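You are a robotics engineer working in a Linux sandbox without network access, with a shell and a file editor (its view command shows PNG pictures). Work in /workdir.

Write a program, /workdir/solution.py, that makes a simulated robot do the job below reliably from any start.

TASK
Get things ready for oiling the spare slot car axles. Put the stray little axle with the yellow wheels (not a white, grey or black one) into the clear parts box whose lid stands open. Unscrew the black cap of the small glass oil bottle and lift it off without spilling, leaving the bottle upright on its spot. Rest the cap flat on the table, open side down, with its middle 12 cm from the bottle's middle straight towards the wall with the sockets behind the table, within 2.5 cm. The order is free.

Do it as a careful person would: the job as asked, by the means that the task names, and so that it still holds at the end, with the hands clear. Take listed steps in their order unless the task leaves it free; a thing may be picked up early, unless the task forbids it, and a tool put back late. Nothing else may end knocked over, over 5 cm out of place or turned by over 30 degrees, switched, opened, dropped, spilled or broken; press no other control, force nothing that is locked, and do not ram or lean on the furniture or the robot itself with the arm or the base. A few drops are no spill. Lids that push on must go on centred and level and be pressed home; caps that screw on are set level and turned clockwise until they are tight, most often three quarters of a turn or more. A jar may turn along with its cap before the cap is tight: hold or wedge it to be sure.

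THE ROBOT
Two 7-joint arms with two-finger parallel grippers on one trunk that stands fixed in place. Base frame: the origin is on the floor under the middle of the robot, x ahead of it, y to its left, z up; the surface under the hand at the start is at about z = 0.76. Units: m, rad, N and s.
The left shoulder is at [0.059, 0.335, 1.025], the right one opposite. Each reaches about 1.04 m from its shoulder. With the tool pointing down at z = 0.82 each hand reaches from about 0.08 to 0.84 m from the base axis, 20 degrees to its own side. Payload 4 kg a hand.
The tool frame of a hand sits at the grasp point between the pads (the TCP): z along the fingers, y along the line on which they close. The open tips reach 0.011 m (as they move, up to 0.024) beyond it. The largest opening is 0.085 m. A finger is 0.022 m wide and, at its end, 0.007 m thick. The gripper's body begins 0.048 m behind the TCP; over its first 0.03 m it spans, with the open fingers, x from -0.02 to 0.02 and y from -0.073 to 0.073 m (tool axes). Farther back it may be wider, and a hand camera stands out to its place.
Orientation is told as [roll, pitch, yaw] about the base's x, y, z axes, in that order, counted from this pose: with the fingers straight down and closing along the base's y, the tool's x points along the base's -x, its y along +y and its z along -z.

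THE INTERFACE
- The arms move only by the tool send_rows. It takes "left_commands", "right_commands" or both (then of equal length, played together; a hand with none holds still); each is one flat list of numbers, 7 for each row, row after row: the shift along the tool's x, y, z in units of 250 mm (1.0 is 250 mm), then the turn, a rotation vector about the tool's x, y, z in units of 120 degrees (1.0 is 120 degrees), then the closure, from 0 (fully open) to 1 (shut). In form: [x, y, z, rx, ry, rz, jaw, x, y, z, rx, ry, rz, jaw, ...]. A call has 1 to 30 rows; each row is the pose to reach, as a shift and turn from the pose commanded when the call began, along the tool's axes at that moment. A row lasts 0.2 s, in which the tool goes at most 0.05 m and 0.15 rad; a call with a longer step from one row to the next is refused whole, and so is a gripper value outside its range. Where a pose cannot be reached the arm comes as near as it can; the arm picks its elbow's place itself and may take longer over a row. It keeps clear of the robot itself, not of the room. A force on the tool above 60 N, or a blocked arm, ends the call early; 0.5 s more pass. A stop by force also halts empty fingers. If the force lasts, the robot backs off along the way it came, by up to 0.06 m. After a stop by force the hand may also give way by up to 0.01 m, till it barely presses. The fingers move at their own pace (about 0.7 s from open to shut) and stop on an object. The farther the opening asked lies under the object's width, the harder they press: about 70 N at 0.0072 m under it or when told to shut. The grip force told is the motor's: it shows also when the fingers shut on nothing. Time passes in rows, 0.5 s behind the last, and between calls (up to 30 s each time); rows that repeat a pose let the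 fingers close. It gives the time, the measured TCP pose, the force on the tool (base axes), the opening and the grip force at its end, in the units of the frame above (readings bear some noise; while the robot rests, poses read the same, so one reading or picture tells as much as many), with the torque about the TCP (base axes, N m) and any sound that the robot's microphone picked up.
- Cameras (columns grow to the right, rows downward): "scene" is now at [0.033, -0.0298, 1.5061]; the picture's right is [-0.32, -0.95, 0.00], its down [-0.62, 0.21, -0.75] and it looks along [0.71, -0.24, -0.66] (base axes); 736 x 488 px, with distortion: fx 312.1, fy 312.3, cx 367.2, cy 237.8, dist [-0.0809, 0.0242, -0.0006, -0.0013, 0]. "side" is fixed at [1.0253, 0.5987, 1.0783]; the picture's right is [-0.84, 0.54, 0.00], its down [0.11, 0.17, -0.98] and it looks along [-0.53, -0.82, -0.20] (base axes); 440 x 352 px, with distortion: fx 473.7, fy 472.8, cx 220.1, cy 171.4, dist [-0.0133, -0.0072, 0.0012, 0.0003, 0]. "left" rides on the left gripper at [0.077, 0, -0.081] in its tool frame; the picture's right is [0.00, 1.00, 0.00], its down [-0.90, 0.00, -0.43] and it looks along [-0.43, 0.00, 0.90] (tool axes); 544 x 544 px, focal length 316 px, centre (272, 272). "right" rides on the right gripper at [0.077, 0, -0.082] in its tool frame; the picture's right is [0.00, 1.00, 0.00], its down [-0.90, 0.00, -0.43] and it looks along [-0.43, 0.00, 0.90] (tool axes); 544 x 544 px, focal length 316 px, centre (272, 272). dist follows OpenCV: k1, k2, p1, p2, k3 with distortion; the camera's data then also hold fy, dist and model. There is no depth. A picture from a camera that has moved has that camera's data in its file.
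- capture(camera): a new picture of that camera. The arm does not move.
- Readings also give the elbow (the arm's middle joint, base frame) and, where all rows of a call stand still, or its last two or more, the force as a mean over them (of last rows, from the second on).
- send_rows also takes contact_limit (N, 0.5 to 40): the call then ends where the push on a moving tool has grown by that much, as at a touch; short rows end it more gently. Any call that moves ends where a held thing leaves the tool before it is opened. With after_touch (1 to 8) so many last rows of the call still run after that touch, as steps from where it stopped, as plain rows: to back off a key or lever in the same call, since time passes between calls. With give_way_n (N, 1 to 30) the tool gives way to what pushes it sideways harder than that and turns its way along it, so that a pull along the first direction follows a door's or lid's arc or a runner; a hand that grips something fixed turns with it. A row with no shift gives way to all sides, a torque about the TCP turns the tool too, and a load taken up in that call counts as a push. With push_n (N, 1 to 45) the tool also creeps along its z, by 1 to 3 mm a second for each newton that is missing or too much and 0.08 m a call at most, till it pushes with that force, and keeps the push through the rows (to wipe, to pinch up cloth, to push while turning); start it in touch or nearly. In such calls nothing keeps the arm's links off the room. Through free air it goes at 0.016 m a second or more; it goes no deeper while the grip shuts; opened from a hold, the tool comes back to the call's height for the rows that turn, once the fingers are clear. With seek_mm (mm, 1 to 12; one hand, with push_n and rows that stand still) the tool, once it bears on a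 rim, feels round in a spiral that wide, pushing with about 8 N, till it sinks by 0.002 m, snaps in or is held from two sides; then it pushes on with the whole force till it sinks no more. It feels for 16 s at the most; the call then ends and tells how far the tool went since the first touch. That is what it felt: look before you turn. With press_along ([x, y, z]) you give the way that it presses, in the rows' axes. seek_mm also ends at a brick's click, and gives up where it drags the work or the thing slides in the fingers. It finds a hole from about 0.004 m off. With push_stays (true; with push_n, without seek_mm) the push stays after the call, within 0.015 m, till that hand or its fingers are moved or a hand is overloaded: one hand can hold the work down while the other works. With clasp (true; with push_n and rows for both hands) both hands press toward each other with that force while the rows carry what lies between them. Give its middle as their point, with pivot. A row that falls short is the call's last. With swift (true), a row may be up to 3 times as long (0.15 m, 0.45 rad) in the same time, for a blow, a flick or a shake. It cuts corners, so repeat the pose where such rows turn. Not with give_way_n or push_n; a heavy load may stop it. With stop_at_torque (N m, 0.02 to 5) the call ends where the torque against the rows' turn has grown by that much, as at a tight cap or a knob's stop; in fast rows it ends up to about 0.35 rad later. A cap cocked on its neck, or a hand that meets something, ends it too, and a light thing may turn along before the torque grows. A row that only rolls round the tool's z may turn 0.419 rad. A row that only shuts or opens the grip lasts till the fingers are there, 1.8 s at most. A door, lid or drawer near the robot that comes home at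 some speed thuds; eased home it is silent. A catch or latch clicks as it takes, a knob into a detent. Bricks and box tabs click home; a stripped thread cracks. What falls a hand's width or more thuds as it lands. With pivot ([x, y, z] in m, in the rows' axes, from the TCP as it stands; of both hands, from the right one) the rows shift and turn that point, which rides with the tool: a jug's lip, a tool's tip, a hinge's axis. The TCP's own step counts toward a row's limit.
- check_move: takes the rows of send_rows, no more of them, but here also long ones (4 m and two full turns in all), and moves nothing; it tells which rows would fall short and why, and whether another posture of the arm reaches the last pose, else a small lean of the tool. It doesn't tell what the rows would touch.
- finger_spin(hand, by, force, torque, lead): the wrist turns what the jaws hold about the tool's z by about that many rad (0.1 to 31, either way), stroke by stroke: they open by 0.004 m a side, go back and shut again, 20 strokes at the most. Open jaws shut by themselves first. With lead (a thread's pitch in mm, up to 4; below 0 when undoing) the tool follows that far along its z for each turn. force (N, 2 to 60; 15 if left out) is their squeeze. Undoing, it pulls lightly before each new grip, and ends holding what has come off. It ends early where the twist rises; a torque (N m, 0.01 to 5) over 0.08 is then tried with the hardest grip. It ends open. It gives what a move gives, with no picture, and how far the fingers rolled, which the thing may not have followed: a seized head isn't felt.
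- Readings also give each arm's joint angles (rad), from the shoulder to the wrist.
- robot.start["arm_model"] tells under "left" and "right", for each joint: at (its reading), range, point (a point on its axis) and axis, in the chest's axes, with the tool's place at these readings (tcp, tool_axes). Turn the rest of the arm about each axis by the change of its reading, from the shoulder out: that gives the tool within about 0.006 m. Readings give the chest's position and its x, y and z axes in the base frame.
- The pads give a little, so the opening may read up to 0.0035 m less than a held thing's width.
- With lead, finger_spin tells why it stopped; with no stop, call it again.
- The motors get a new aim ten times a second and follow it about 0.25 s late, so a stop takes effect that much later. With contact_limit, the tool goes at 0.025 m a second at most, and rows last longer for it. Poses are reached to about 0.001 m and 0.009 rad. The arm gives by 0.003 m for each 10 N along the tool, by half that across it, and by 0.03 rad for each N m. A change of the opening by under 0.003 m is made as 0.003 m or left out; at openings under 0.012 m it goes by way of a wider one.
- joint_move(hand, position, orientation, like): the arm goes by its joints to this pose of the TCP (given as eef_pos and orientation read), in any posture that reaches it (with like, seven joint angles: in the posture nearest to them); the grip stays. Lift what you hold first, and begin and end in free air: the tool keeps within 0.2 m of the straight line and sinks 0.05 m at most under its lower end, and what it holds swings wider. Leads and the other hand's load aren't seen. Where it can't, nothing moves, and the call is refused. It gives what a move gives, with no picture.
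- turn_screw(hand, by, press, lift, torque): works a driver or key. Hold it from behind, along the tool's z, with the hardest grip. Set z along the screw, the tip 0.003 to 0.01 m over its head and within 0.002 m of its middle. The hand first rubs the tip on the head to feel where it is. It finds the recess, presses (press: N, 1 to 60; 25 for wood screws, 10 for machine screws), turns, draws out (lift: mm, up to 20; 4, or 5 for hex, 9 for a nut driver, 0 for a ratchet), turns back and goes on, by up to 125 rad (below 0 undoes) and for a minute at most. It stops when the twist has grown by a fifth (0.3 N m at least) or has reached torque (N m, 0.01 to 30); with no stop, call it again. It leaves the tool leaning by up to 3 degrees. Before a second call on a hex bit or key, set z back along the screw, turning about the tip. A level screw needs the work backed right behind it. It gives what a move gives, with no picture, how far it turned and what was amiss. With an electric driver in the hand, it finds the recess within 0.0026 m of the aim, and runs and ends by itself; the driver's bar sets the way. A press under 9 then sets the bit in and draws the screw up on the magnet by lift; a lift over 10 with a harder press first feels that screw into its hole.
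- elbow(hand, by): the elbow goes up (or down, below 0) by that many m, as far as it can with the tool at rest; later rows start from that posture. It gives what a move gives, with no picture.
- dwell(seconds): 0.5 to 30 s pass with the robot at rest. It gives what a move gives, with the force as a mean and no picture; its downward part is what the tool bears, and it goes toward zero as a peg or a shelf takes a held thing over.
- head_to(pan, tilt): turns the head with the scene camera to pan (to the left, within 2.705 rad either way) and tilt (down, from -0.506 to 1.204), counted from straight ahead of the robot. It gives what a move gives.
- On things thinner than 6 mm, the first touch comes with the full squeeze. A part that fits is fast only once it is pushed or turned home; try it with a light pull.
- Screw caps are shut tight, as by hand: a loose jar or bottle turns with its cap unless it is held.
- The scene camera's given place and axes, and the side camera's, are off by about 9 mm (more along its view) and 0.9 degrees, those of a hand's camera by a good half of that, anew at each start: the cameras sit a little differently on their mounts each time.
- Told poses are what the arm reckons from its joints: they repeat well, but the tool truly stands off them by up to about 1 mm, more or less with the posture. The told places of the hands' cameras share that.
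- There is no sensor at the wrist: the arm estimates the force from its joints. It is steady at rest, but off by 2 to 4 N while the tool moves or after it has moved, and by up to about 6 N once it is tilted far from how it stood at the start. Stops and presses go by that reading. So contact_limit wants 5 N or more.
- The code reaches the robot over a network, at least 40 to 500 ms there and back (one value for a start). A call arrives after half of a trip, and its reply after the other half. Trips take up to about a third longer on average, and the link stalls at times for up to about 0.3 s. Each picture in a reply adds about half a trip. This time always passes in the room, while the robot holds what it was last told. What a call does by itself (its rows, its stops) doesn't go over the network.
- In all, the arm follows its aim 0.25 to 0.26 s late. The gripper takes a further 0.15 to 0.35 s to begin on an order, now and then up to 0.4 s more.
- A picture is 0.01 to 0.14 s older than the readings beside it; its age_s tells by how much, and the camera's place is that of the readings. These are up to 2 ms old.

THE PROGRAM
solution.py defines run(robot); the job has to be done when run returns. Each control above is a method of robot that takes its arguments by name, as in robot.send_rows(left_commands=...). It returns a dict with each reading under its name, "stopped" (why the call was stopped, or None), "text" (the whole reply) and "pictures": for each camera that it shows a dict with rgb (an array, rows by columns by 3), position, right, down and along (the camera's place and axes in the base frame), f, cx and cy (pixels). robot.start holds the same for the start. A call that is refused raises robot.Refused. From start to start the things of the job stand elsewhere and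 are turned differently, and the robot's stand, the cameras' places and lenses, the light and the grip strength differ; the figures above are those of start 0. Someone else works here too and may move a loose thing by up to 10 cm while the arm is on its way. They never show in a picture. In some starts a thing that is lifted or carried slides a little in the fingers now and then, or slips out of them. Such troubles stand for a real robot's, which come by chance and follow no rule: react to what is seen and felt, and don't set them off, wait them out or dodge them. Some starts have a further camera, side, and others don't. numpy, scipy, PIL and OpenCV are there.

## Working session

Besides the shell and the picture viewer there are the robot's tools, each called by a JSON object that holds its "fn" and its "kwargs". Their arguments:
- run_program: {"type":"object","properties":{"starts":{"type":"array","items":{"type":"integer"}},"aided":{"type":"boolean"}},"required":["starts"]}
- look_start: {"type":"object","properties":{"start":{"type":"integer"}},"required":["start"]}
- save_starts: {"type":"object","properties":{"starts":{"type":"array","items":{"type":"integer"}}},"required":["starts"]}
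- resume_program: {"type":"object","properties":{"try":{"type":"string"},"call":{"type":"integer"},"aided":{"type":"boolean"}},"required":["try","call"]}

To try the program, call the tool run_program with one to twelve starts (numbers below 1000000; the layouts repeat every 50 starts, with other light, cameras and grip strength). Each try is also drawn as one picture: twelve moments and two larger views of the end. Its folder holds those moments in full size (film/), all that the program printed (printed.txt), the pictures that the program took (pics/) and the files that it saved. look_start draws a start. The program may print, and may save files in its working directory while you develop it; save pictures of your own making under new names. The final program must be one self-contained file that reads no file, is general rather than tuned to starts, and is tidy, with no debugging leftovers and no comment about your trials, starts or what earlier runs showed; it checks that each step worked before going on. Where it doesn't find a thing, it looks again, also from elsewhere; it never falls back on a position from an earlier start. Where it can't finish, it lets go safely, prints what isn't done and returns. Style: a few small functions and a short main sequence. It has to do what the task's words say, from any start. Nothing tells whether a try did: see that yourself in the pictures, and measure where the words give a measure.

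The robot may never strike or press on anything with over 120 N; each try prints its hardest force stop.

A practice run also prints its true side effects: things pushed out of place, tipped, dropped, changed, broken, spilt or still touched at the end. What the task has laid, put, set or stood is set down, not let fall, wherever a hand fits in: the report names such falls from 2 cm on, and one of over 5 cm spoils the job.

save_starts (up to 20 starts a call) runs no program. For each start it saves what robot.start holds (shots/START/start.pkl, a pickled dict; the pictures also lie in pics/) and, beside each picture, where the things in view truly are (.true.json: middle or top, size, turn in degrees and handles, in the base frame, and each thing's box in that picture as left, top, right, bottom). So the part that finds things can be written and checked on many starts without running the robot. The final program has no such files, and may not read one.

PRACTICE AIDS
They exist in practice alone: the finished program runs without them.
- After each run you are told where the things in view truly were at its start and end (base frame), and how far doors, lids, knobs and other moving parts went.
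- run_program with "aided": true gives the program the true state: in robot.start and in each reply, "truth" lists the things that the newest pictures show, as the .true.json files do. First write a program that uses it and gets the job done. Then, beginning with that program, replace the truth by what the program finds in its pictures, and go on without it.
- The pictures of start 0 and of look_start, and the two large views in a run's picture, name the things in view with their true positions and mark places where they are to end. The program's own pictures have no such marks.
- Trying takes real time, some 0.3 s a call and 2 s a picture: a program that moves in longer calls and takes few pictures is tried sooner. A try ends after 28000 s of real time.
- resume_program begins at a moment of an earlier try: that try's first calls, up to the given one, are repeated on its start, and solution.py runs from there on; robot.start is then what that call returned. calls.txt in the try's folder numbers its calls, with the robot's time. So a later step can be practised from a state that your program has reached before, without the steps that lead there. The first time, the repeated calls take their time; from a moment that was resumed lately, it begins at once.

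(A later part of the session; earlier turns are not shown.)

View /workdir/dev/m0.png

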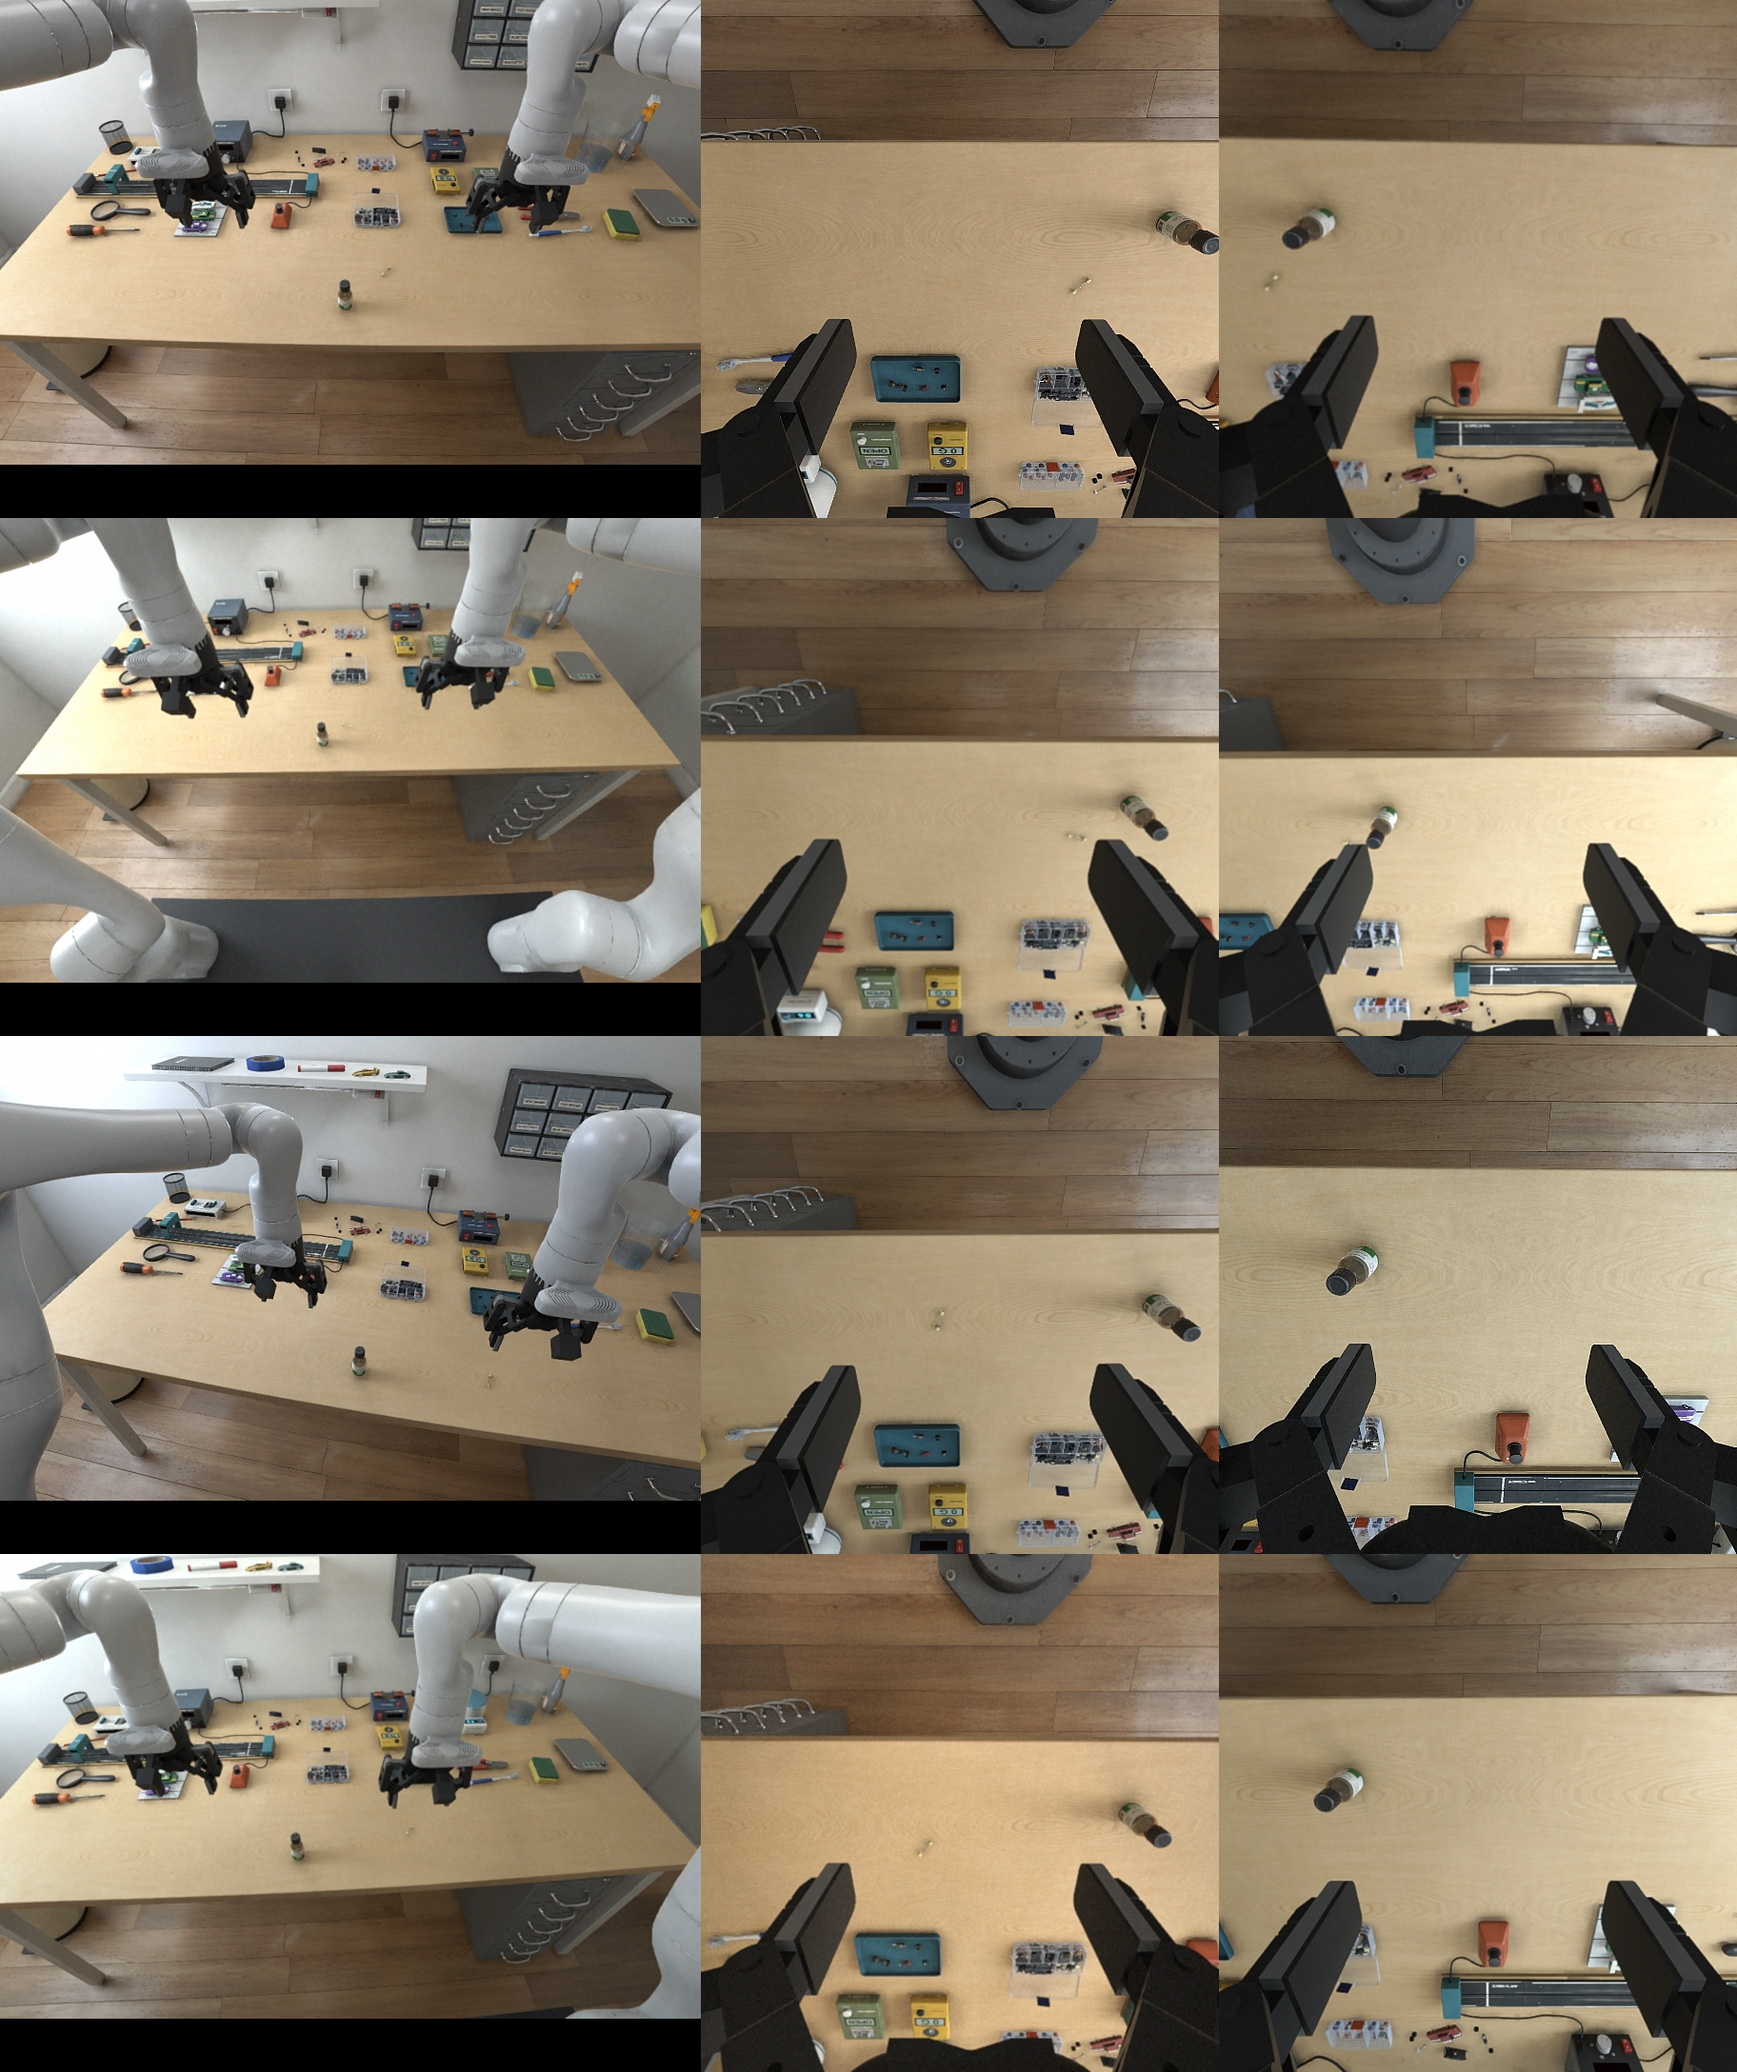

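View /workdir/dev/m1.png

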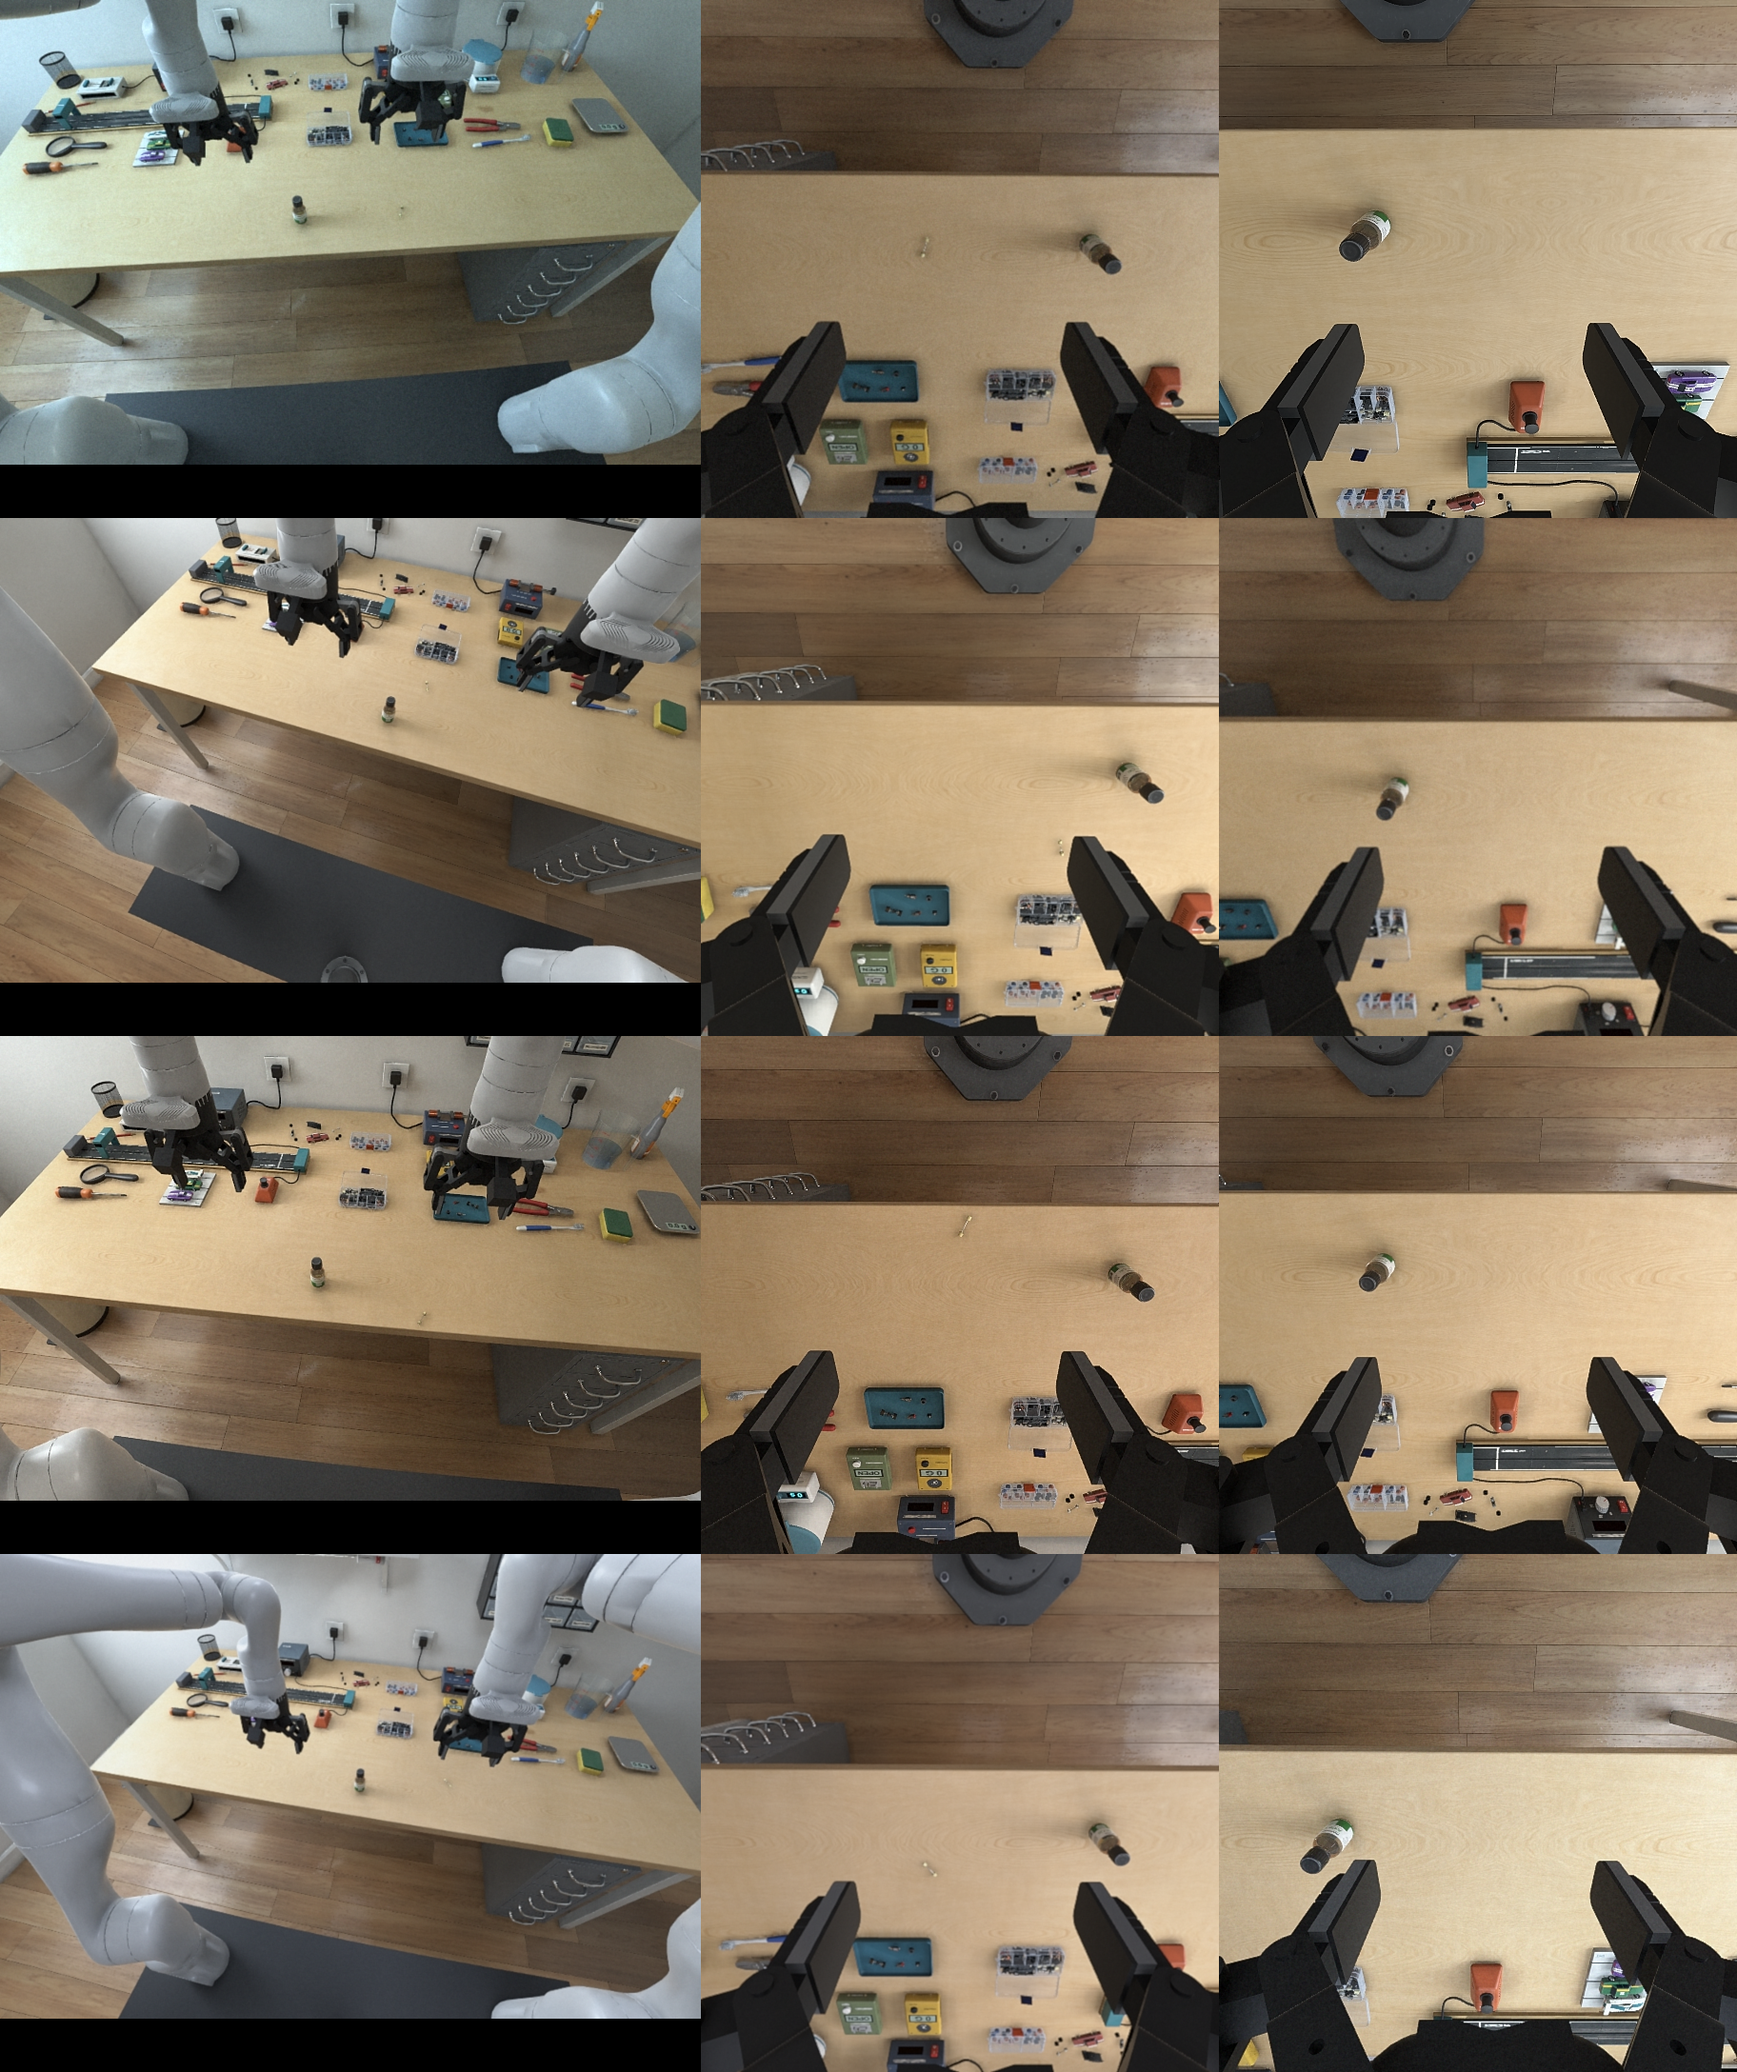

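```bash
cd /workdir; cat > dev/base.py <<'E'
import numpy as np, cv2, pickle
from scipy.spatial.transform import Rotation as Rot
DOWN = np.diag([-1.0, 1.0, -1.0])
def ori(roll=0.0, pitch=0.0, yaw=0.0):
    return Rot.from_euler("xyz", [roll, pitch, yaw]).as_matrix() @ DOWN
class Rig:
    def __init__(s, robot):
        s.robot = robot; s.now = robot.start
        s.jaw = {h: 0.0 if s.now[h+"_opening"]>0.08 else 1-(s.now[h+"_opening"]-0.004)/0.085 for h in ("left", "right")}
    def call(s, name, **kw):
        r = getattr(s.robot, name)(**kw)
        s.now = {**s.now, **r}
        return r
    def pose(s, h):
        return np.array(s.now[h+"_eef_pos"]), ori(*s.now[h+"_orientation"])
    def move(s, h, p=None, R=None, opening=None, step=0.04, turn=0.13, **kw):
        p0, R0 = s.pose(h)
        d = np.zeros(3) if p is None else R0.T @ (np.asarray(p) - p0)
        w = np.zeros(3) if R is None else Rot.from_matrix(R0.T @ R).as_rotvec()
        if opening is not None: s.jaw[h] = float(np.clip(1 - opening/0.085, 0, 1))
        n = int(min(29,max(1, np.ceil(np.linalg.norm(d)/step), np.ceil(np.linalg.norm(w)/turn))))
        rows = []
        for k in list(range(1, n+1))+[n]:
            rows += [*(d*k/n/0.25), *(w*k/n/np.radians(120)), s.jaw[h]]
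        r = s.call("send_rows", **{h+"_commands": [float(x) for x in rows]}, **kw)
        print(h, 'to', None if p is None else np.round(p,4), '->', r[h+"_eef_pos"], r[h+"_orientation"], 'F',r[h+"_contact_force"], 'op',r[h+"_opening"], r[h+"_finger_force"], r["stopped"], 'J', r[h+"_joint angles"], 't', r['time_s'], list(r.get('pictures',{})))
        return r
    def pic(s, cam):
        r = s.call("capture", camera=cam)
        return r["pictures"][cam]
def truth(r, name):
    c=[t for t in (r["truth"]["things"] if isinstance(r["truth"],dict) else r["truth"]) if t["name"] == name]
    return min(c,key=lambda t:t['centre'][0]) if c else None
E
cat dev/base.py - > solution.py <<'E'
def run(robot):
    g = Rig(robot)
    print(robot.start["truth"])
    ax = truth(robot.start, "front axle"); bx = truth(robot.start, "parts box"); bt = truth(robot.start, "axle oil bottle")
    a = np.array(ax["centre"]); b = np.array(bx["centre"]); c = np.array(bt["centre"])
    g.move("left", [0.45,0.35,1.05])
    r=g.move("right", a+[0,0,0.10], ori()); print(r["text"]); print(r.keys())
    r=robot.capture(camera="right"); print(r["text"], r.keys())
    g.move("right", a+[0,0,0.04], ori()); g.pic("right")
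    g.move("right", a+[0,0,0.2], ori())
    g.move("right", b+[0,0,0.15], ori()); g.pic("right")
    g.move("right", b+[0.02,0,0.06], ori()); g.pic("right")
    g.move("right", b+[0.05,0,0.06], ori()); g.pic("right")
    g.move("right", b+[0,0,0.15], ori())
    g.move("right", c+[0,0,0.15], ori()); g.pic("right")
    g.move("right", c+[0,0,0.08], ori()); g.pic("right")
    g.move("right", c+[0,-0.15,0.15], ori())
    R=ori(0,np.radians(70),np.radians(-90-20))
    print(R)
    g.move("right", c+[0,-0.15,0.15], ori(0,0,np.radians(-110)))
    g.move("right", c+[0,-0.15,0.15], R)
    g.move("right", c-[0,0,0.012]-R[:,2]*0.07, R); g.pic("right"); g.pic("side"); g.pic("scene")
E
```

```text
(no output)
```

{"fn": "run_program", "kwargs": {"starts": [0], "aided": true}}

```text
start 0: the program ran to its end; ended at 30 s after 24 calls; force stops 0; side effects: none; picture: runs/003_start0/film.png
truly, at the start (base frame, m): front axle middle [0.525, -0.274, 0.764], turned 90.0 degrees; parts box middle [0.829, -0.003, 0.77], turned -90.0 degrees; axle oil bottle middle [0.54, 0.08, 0.8], turned -90.0 degrees; lid middle [0.54, 0.08, 0.834], turned -90.0 degrees; work table front strip top [0.575, 0.0, 0.76], turned -90.0 degrees; throttle plunger middle [0.822, 0.27, 0.81], slid to -0.0 (shut 0.0, open 0.013); scorched armature middle [0.799, -0.268, 0.768], turned -98.0 degrees; split tyre middle [0.805, -0.235, 0.767], turned -90.0 degrees; speed controller middle [0.83, 0.27, 0.779], turned -90.0 degrees; tarnished pickup shoe middle [0.814, 0.059, 0.764], turned -6.0 degrees; tarnished pickup shoe middle [0.822, 0.059, 0.77], turned -1.0 degrees; box divider middle [0.814, 0.037, 0.771], turned -90.0 degrees; parts tray middle [0.825, -0.27, 0.767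], turned -90.0 degrees; motor end bell middle [0.817, 0.031, 0.773], turned -87.0 degrees; motor bulkhead middle [0.816, 0.031, 0.765], turned -3.0 degrees; slot car tyre middle [0.808, 0.005, 0.771], turned -75.0 degrees
truly, at the end (base frame, m): front axle middle [0.525, -0.274, 0.764], turned 90.0 degrees; parts box middle [0.829, -0.003, 0.77], turned -90.0 degrees; axle oil bottle middle [0.54, 0.08, 0.8], turned -90.0 degrees; lid middle [0.54, 0.08, 0.834], turned -90.0 degrees; work table front strip top [0.575, 0.0, 0.76], turned -90.0 degrees; slot car tyre middle [0.808, 0.005, 0.771], turned -75.0 degrees; slot car tyre middle [0.809, -0.006, 0.767], turned -83.0 degrees; box divider middle [0.814, 0.037, 0.771], turned -90.0 degrees; motor magnet middle [0.813, -0.018, 0.772], turned -6.0 degrees; slot car tyre middle [0.815, -0.006, 0.772], turned -46.0 degrees; motor bulkhead middle [0.816, 0.02, 0.766], turned -6.0 degrees; motor bulkhead middle [0.816, 0.031, 0.765], turned -3.0 degrees; tarnished pickup shoe middle [0.814, 0.059, 0.764], turned -6.0 degrees; motor end bell middle [0.817, 0.031, 0.773], turned -87.0 degrees; slot car tyre middle [0.819, 0.005, 0.772], turned -91.0 degrees; motor armature middle [0.816, -0.045, 0.774], turned -152.0 degrees
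truly, parts that move: throttle plunger slides from 0 (shut) to 13 (open) mm: -0 at the start, -0 to -0 on the way, -0 at the end
 a turn about the tool's z of", 'chest position', 'chest axes', 'head pan, tilt', 'truth', 'pictures'])
taken dict_keys(['stopped', 'text', 'taken', 'truth', 'pictures'])
right to [ 0.525 -0.274  0.804] -> [0.5249, -0.2736, 0.8049] [0.0, 0.0, 0.002] F [0.1, -1.1, 1.2] op 0.085 0.1 None J [-0.326, 0.815, -0.719, 1.737, 0.684, 0.859, 2.44] t 5.4 []
right to [ 0.525 -0.274  0.964] -> [0.5251, -0.2743, 0.9639] [0.002, 0.0, -0.003] F [0.2, -1.6, 1.1] op 0.085 0.1 None J [-0.419, 0.606, -0.883, 1.531, 0.482, 1.236, 2.601] t 7.3 []
right to [ 0.829 -0.003  0.92 ] -> [0.7225, -0.0975, 0.934] [0.004, 0.0, -0.005] F [-1.7, -1.4, 1.7] op 0.085 0.1 None J [0.326, 1.265, -0.663, 0.042, 0.651, 1.841, 2.782] t 10.1 []
right to [ 0.849 -0.003  0.83 ] -> [0.7243, -0.0958, 0.9316] [0.002, -0.009, -0.005] F [-1.2, -1.5, 2.1] op 0.085 0.0 None J [0.321, 1.257, -0.661, 0.077, 0.651, 1.815, 2.768] t 11.3 []
right to [ 0.879 -0.003  0.83 ] -> [0.726, -0.0945, 0.9285] [0.002, -0.011, -0.005] F [-0.3, -0.8, 1.4] op 0.085 0.0 None J [0.332, 1.274, -0.658, 0.038, 0.653, 1.827, 2.78] t 12.5 []
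right to [ 0.829 -0.003  0.92 ] -> [0.7273, -0.0923, 0.928] [0.004, -0.016, 0.002] F [1.1, -0.8, 0.9] op 0.085 0.2 None J [0.339, 1.281, -0.656, 0.023, 0.654, 1.827, 2.793] t 13.6 []
right to [0.54 0.08 0.95] -> [0.5401, 0.08, 0.9504] [0.005, -0.002, -0.004] F [-0.3, -1.9, 0.7] op 0.085 0.1 None J [0.482, 0.937, -0.661, 0.824, 0.517, 1.501, 2.19] t 16.3 []
right to [0.54 0.08 0.88] -> [0.5404, 0.0792, 0.8795] [-0.003, 0.002, -0.004] F [0.3, -0.9, 0.9] op 0.085 0.0 None J [0.464, 0.995, -0.639, 0.946, 0.539, 1.346, 2.154] t 17.9 []
right to [ 0.54 -0.07  0.95] -> [0.5404, -0.0699, 0.9511] [0.0, -0.002, 0.007] F [-0.4, -0.9, 1.0] op 0.085 0.0 None J [0.133, 0.74, -0.716, 1.255, 0.476, 1.311, 2.314] t 20.0 []
[[ 1.16977778e-01  9.39692621e-01  3.21393805e-01]
 [ 3.21393805e-01 -3.42020143e-01  8.83022222e-01]
 [ 9.39692621e-01  5.55111512e-17 -3.42020143e-01]]
right to [ 0.54 -0.07  0.95] -> [0.5403, -0.0692, 0.9498] [-0.005, -0.002, -1.921] F [1.0, -1.4, 0.4] op 0.085 0.0 None J [0.358, 0.656, -0.251, 1.26, 0.159, 1.248, 0.609] t 23.9 []
right to [ 0.54 -0.07  0.95] -> [0.5398, -0.0704, 0.9496] [0.012, 1.218, -1.913] F [-1.4, 1.6, 3.8] op 0.085 0.1 None J [-0.791, 1.262, -1.328, 2.065, -0.332, 0.01, 1.74] t 26.8 []
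right to [0.5175 0.0182 0.8119] -> [0.5171, 0.0189, 0.812] [0.005, 1.222, -1.915] F [-1.3, 0.8, 3.8] op 0.085 0.0 None J [-0.559, 1.67, -1.229, 2.063, -0.093, -0.332, 1.822] t 28.8 []
```

```bash
cd /workdir; ls runs/003_start0 runs/003_start0/pics; head -c 6000 runs/003_start0/printed.txt | tail -c 2800; cat > dev/mont.py <<'E'
import sys,numpy as np
from PIL import Image
out=sys.argv[1]; cols=int(sys.argv[2]); fs=sys.argv[3:]
ims=[Image.open(f).convert('RGB') for f in fs]
w=max(i.width for i in ims); h=max(i.height for i in ims)
M=Image.new('RGB',(w*cols,h*((len(ims)+cols-1)//cols)))
for k,i in enumerate(ims): M.paste(i,((k%cols)*w,(k//cols)*h))
M.save(out)
E
python3 dev/mont.py dev/m.png 3 $(ls runs/003_start0/pics/*right.png | sed -n '2,4p;7,9p')
```

```text
runs/003_start0:
calls.txt
film
film.png
pics
printed.txt
solution.py

runs/003_start0/pics:
000_left.json
000_left.png
000_right.json
000_right.png
000_scene.json
000_scene.png
000_side.json
000_side.png
003_right.json
003_right.png
006_right.json
006_right.png
009_right.json
009_right.png
012_right.json
012_right.png
014_right.json
014_right.png
018_right.json
018_right.png
020_right.json
020_right.png
026_right.json
026_right.png
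028_side.json
028_side.png
029_scene.json
029_scene.png
 0.6, 0.991, 2.508]
right_elbow: [0.315, -0.4369, 1.342]
right joints allow a turn about the tool's z of: [6.283, -1.047]
chest position: [-0.0, -0.0, 1.0249]
chest axes: [[1.0, 0.0, 0.0], [0.0, 1.0, 0.0], [0.0, 0.0, 1.0]]
head pan, tilt: [-0.323, 0.717]
dict_keys(['stopped', 'text', 'time_s', 'left_eef_pos', 'left_orientation', 'left_contact_force', 'left_moment', 'left_opening', 'left_finger_force', 'left_joint angles', 'left_elbow', 'right_eef_pos', 'right_orientation', 'right_contact_force', 'right_moment', 'right_opening', 'right_finger_force', 'right_joint angles', 'right_elbow', "right joints allow a turn about the tool's z of", 'chest position', 'chest axes', 'head pan, tilt', 'truth', 'pictures'])
taken dict_keys(['stopped', 'text', 'taken', 'truth', 'pictures'])
right to [ 0.525 -0.274  0.804] -> [0.5249, -0.2736, 0.8049] [0.0, 0.0, 0.002] F [0.1, -1.1, 1.2] op 0.085 0.1 None J [-0.326, 0.815, -0.719, 1.737, 0.684, 0.859, 2.44] t 5.4 []
right to [ 0.525 -0.274  0.964] -> [0.5251, -0.2743, 0.9639] [0.002, 0.0, -0.003] F [0.2, -1.6, 1.1] op 0.085 0.1 None J [-0.419, 0.606, -0.883, 1.531, 0.482, 1.236, 2.601] t 7.3 []
right to [ 0.829 -0.003  0.92 ] -> [0.7225, -0.0975, 0.934] [0.004, 0.0, -0.005] F [-1.7, -1.4, 1.7] op 0.085 0.1 None J [0.326, 1.265, -0.663, 0.042, 0.651, 1.841, 2.782] t 10.1 []
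right to [ 0.849 -0.003  0.83 ] -> [0.7243, -0.0958, 0.9316] [0.002, -0.009, -0.005] F [-1.2, -1.5, 2.1] op 0.085 0.0 None J [0.321, 1.257, -0.661, 0.077, 0.651, 1.815, 2.768] t 11.3 []
right to [ 0.879 -0.003  0.83 ] -> [0.726, -0.0945, 0.9285] [0.002, -0.011, -0.005] F [-0.3, -0.8, 1.4] op 0.085 0.0 None J [0.332, 1.274, -0.658, 0.038, 0.653, 1.827, 2.78] t 12.5 []
right to [ 0.829 -0.003  0.92 ] -> [0.7273, -0.0923, 0.928] [0.004, -0.016, 0.002] F [1.1, -0.8, 0.9] op 0.085 0.2 None J [0.339, 1.281, -0.656, 0.023, 0.654, 1.827, 2.793] t 13.6 []
right to [0.54 0.08 0.95] -> [0.5401, 0.08, 0.9504] [0.005, -0.002, -0.004] F [-0.3, -1.9, 0.7] op 0.085 0.1 None J [0.482, 0.937, -0.661, 0.824, 0.517, 1.501, 2.19] t 16.3 []
right to [0.54 0.08 0.88] -> [0.5404, 0.0792, 0.8795] [-0.003, 0.002, -0.004] F [0.3, -0.9, 0.9] op 0.085 0.0 None J [0.464, 0.995, -0.639, 0.946, 0.539, 1.346, 2.154] t 17.9 []
right to [ 0.54 -0.07  0.95] -> [0.5404, -0.0699, 0.9511] [0.0, -0.002, 0.007] F [-0.4, -0.9, 1.0] op 0.085 0.0 None J [0.133, 0.74, -0.716, 1.255, 0.476, 1.311, 2.314] t 20.0 []
[[ 1.16977778e-01  9.39692621e-01  3.21393805e-01]
 [ 3.21393805e-01 -3.42020143e-01  8.83022222e-01]
 [ 9.39692621e-01  5.55111512e-17 -3.42020143e-01]]
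right to [ 0.54 -0.07  0.95] -> [0.5403, -0.0692, 0.9498] [-0.005, -0.002, -1.921] F [1.0, -1.4, 0.4] op 0.085 0.0 None J [0.358, 0.656, -0.251, 1.26, 0.159, 1.248, 0.609] t 23.9 []
right to [ 0.54 -0.07  0.95] -> [0.5398, -0.0704, 0.9
```

View /workdir/dev/m.png

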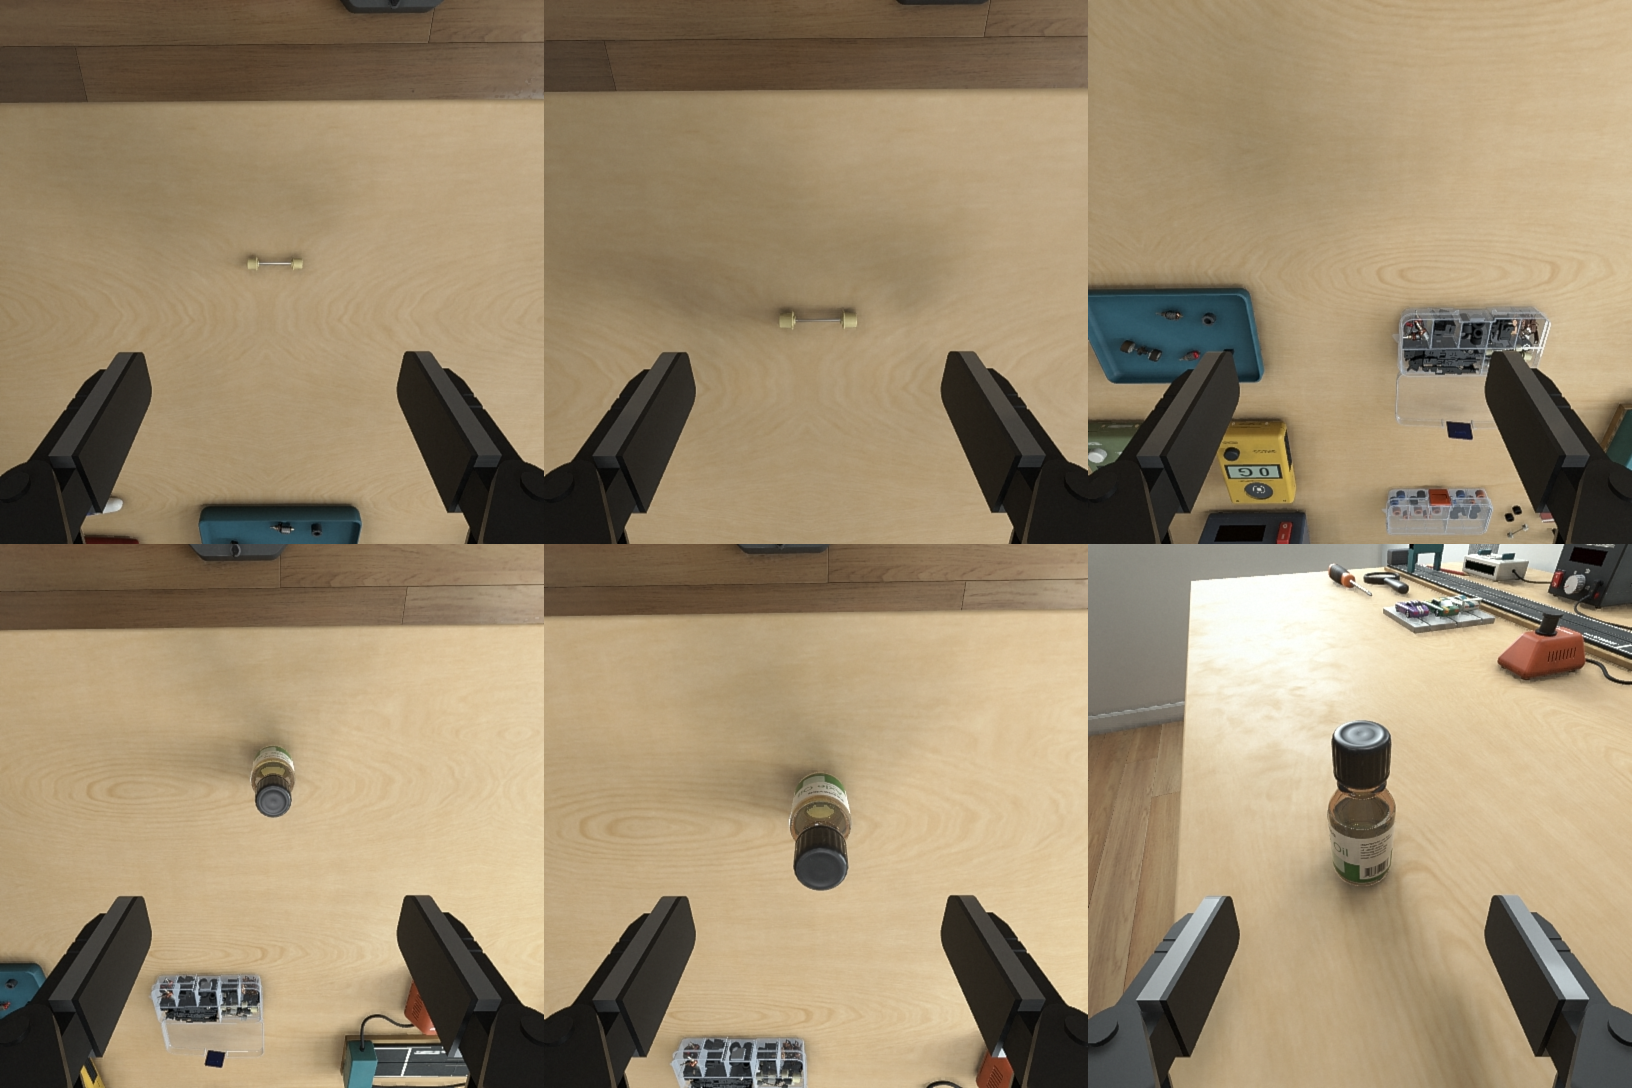

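```bash
cd /workdir; cat dev/base.py - > solution.py <<'E'
def run(robot):
    g = Rig(robot); D=np.radians
    ax = truth(robot.start, "front axle"); bx = truth(robot.start, "parts box"); bt = truth(robot.start, "axle oil bottle")
    a = np.array(ax["centre"]); b = np.array(bx["centre"]); c = np.array(bt["centre"])
    g.move("left", [0.45,0.35,1.05])
    g.move("right", None, ori(0,0,D(-90)))
    g.move("right", None, ori(0,0,D(-179)))
    R=ori(0,D(40),D(-179))
    g.move("right", b+[-0.03,0,0.12], R); r=robot.capture(camera="right")
    g.move("right", b+[-0.03,0,0.05], R); r=robot.capture(camera="right")
    seen={}
    for dy in (-0.035,0.035):
        g.move("right", b+[-0.02,dy,0.04], R); r=robot.capture(camera="right")
        for t in r['truth']: seen[(t['name'],str(t.get('centre')))]=t
    pickle.dump(seen,open('seen.pkl','wb'))
    g.move("right", b+[-0.09,0,0.03], ori(0,D(65),D(-179))); r=robot.capture(camera="right"); g.pic("side")
    g.move("right", c+[0,-0.2,0.15], ori(0,D(40),D(-110)))
    R=ori(0,D(72),D(-110))
    g.move("right", c+[0,-0.15,0.10], R)
    h=c-[0,0,0.014]
    g.move("right", h-R[:,2]*0.07, R)
    g.move("right", h-R[:,2]*0.003, R,step=0.015); g.pic("right")
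    g.move("right", None,None,opening=0.04)
    g.move("right", None,None,opening=0.022); g.pic("right")
    L=ori(0,0,D(-110))
    g.move("left", c+[0,0.1,0.2], L)
    g.move("left", c+[0,0,0.10], L, opening=0.045); g.pic("left"); g.pic("side")
    g.move("left", c+[0,0,0.048], L,step=0.01); g.pic("left"); g.pic("side"); g.pic("right")
    robot.head_to(pan=0.15,tilt=0.9); g.pic("scene")
    r=g.call("finger_spin",hand="left",by=-10,force=30,torque=1.5,lead=-3)
    print(r["text"]); g.pic("left"); g.pic("side"); g.pic("right")
E
```

```text
(no output)
```

{"fn": "run_program", "kwargs": {"starts": [0], "aided": true}}

```text
start 0: the program ran to its end; ended at 46 s after 36 calls; force stops 0; side effects: axle oil is still touched; picture: runs/004_start0/film.png
truly, at the start (base frame, m): front axle middle [0.525, -0.274, 0.764], turned 90.0 degrees; parts box middle [0.829, -0.003, 0.77], turned -90.0 degrees; axle oil bottle middle [0.54, 0.08, 0.8], turned -90.0 degrees; lid middle [0.54, 0.08, 0.834], turned -90.0 degrees; work table front strip top [0.575, 0.0, 0.76], turned -90.0 degrees; throttle plunger middle [0.822, 0.27, 0.81], slid to -0.0 (shut 0.0, open 0.013); scorched armature middle [0.799, -0.268, 0.768], turned -98.0 degrees; split tyre middle [0.805, -0.235, 0.767], turned -90.0 degrees; speed controller middle [0.83, 0.27, 0.779], turned -90.0 degrees; tarnished pickup shoe middle [0.814, 0.059, 0.764], turned -6.0 degrees; tarnished pickup shoe middle [0.822, 0.059, 0.77], turned -1.0 degrees; box divider middle [0.814, 0.037, 0.771], turned -90.0 degrees; parts tray middle [0.825, -0.27, 0.767], turned -90.0 degrees; motor end bell middle [0.817, 0.031, 0.773], turned -87.0 degrees; motor bulkhead middle [0.816, 0.031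, 0.765], turned -3.0 degrees; slot car tyre middle [0.808, 0.005, 0.771], turned -75.0 degrees
truly, at the end (base frame, m): front axle middle [0.525, -0.274, 0.764], turned 90.0 degrees; parts box middle [0.829, -0.003, 0.77], turned -90.0 degrees; axle oil bottle middle [0.541, 0.08, 0.8], turned -91.0 degrees; lid middle [0.541, 0.08, 0.835], turned -91.0 degrees; work table front strip top [0.575, 0.0, 0.76], turned -90.0 degrees; tarnished pickup shoe middle [0.814, 0.059, 0.764], turned -6.0 degrees; box divider middle [0.814, 0.037, 0.771], turned -90.0 degrees; slot car tyre middle [0.808, 0.005, 0.771], turned -75.0 degrees; motor bulkhead middle [0.816, 0.031, 0.765], turned -3.0 degrees; motor end bell middle [0.817, 0.031, 0.773], turned -87.0 degrees; tarnished pickup shoe middle [0.822, 0.059, 0.77], turned -1.0 degrees; slot car tyre middle [0.815, -0.006, 0.772], turned -46.0 degrees; slot car tyre middle [0.819, 0.005, 0.772], turned -91.0 degrees; motor magnet middle [0.813, -0.018, 0.772], turned -6.0 degrees; slot car tyre middle [0.826, 0.005, 0.772], turned -90.0 degrees; slot car tyre middle [0.836, 0.046, 0.764], turned 1.0 degrees
truly, parts that move: throttle plunger slides from 0 (shut) to 13 (open) mm: -0 at the start, -0 to -0 on the way, -0 at the end
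2 []
right to [ 0.54 -0.12  0.95] -> [0.5405, -0.1197, 0.9509] [0.0, 0.7, -1.913] F [-0.5, -1.2, 1.4] op 0.085 0.1 None J [0.838, 0.759, 1.269, 1.895, 1.693, -1.477, -0.988] t 23.4 []
right to [ 0.54 -0.07  0.9 ] -> [0.54, -0.0699, 0.8996] [0.003, 1.249, -1.918] F [-0.5, 0.9, 3.6] op 0.085 0.1 None J [0.492, 0.997, 0.784, 2.108, 1.182, -1.777, -0.405] t 25.3 []
right to [0.5172 0.0174 0.8076] -> [0.5168, 0.0183, 0.8082] [0.0, 1.259, -1.92] F [-0.6, 1.1, 3.8] op 0.085 0.0 None J [0.592, 1.176, 0.534, 2.096, 0.897, -1.682, -0.257] t 27.1 []
right to [0.539  0.0773 0.7869] -> [0.5392, 0.0777, 0.7877] [0.002, 1.257, -1.918] F [0.2, 1.2, 2.4] op 0.085 0.0 None J [0.67, 1.211, 0.471, 1.951, 0.782, -1.546, -0.335] t 29.2 []
right to None -> [0.5393, 0.0775, 0.7875] [0.004, 1.258, -1.918] F [-1.4, 1.6, 3.0] op 0.0402 0.0 None J [0.67, 1.211, 0.469, 1.951, 0.78, -1.548, -0.333] t 31.3 []
right to None -> [0.5392, 0.0775, 0.7876] [0.003, 1.259, -1.916] F [-1.4, 1.6, 2.9] op 0.0308 68.6 None J [0.67, 1.211, 0.469, 1.951, 0.78, -1.548, -0.333] t 33.5 []
left to [0.54 0.18 1.  ] -> [0.5021, 0.2478, 1.0188] [0.005, -0.005, -1.136] F [0.3, -1.0, 0.3] op 0.085 0.0 None J [-0.435, 1.213, -2.053, 1.484, 1.218, 2.049, 3.054] t 36.4 []
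left to [0.54 0.08 0.9 ] -> [0.5015, 0.2427, 1.0162] [0.007, -0.003, -1.154] F [-0.6, -0.9, 0.1] op 0.0452 0.0 None J [-0.426, 1.215, -2.047, 1.489, 1.22, 2.042, 3.06] t 37.8 []
left to [0.54  0.08  0.848] -> [0.5015, 0.2351, 1.0083] [0.007, -0.003, -1.178] F [-0.1, -1.5, 1.1] op 0.0452 0.1 None J [-0.403, 1.241, -2.058, 1.503, 1.243, 2.051, 3.056] t 39.3 []
time_s: 44.8
left_eef_pos: [0.5016, 0.2354, 1.0078]
left_orientation: [0.007, -0.003, -1.183]
left_contact_force: [-0.6, -2.1, 1.6]
left_mean force: [-0.51, -1.87, 1.4]
left_moment: [0.38, -0.04, 0.02]
left_opening: 0.0
left_finger_force: 56.0
left_joint angles: [-0.403, 1.241, -2.058, 1.503, 1.243, 2.051, 3.061]
left_elbow: [0.419, 0.4987, 1.1659]
right_eef_pos: [0.5393, 0.0776, 0.7876]
right_orientation: [0.003, 1.259, -1.916]
right_contact_force: [-2.0, 1.5, 3.3]
right_mean force: [-1.93, 1.58, 3.24]
right_moment: [-0.3, -0.08, 0.0]
right_opening: 0.0308
right_finger_force: 68.2
right_joint angles: [0.67, 1.211, 0.469, 1.951, 0.78, -1.548, -0.333]
right_elbow: [0.3729, -0.09, 1.1702]
chest position: [-0.0, -0.0, 1.0249]
chest axes: [[1.0, 0.0, 0.0], [0.0, 1.0, 0.0], [0.0, 0.0, 1.0]]
head pan, tilt: [0.15, 0.901]
fingers rolled: 0.0
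strokes: 0
stopped: the jaws are shut, and hold nothing
```

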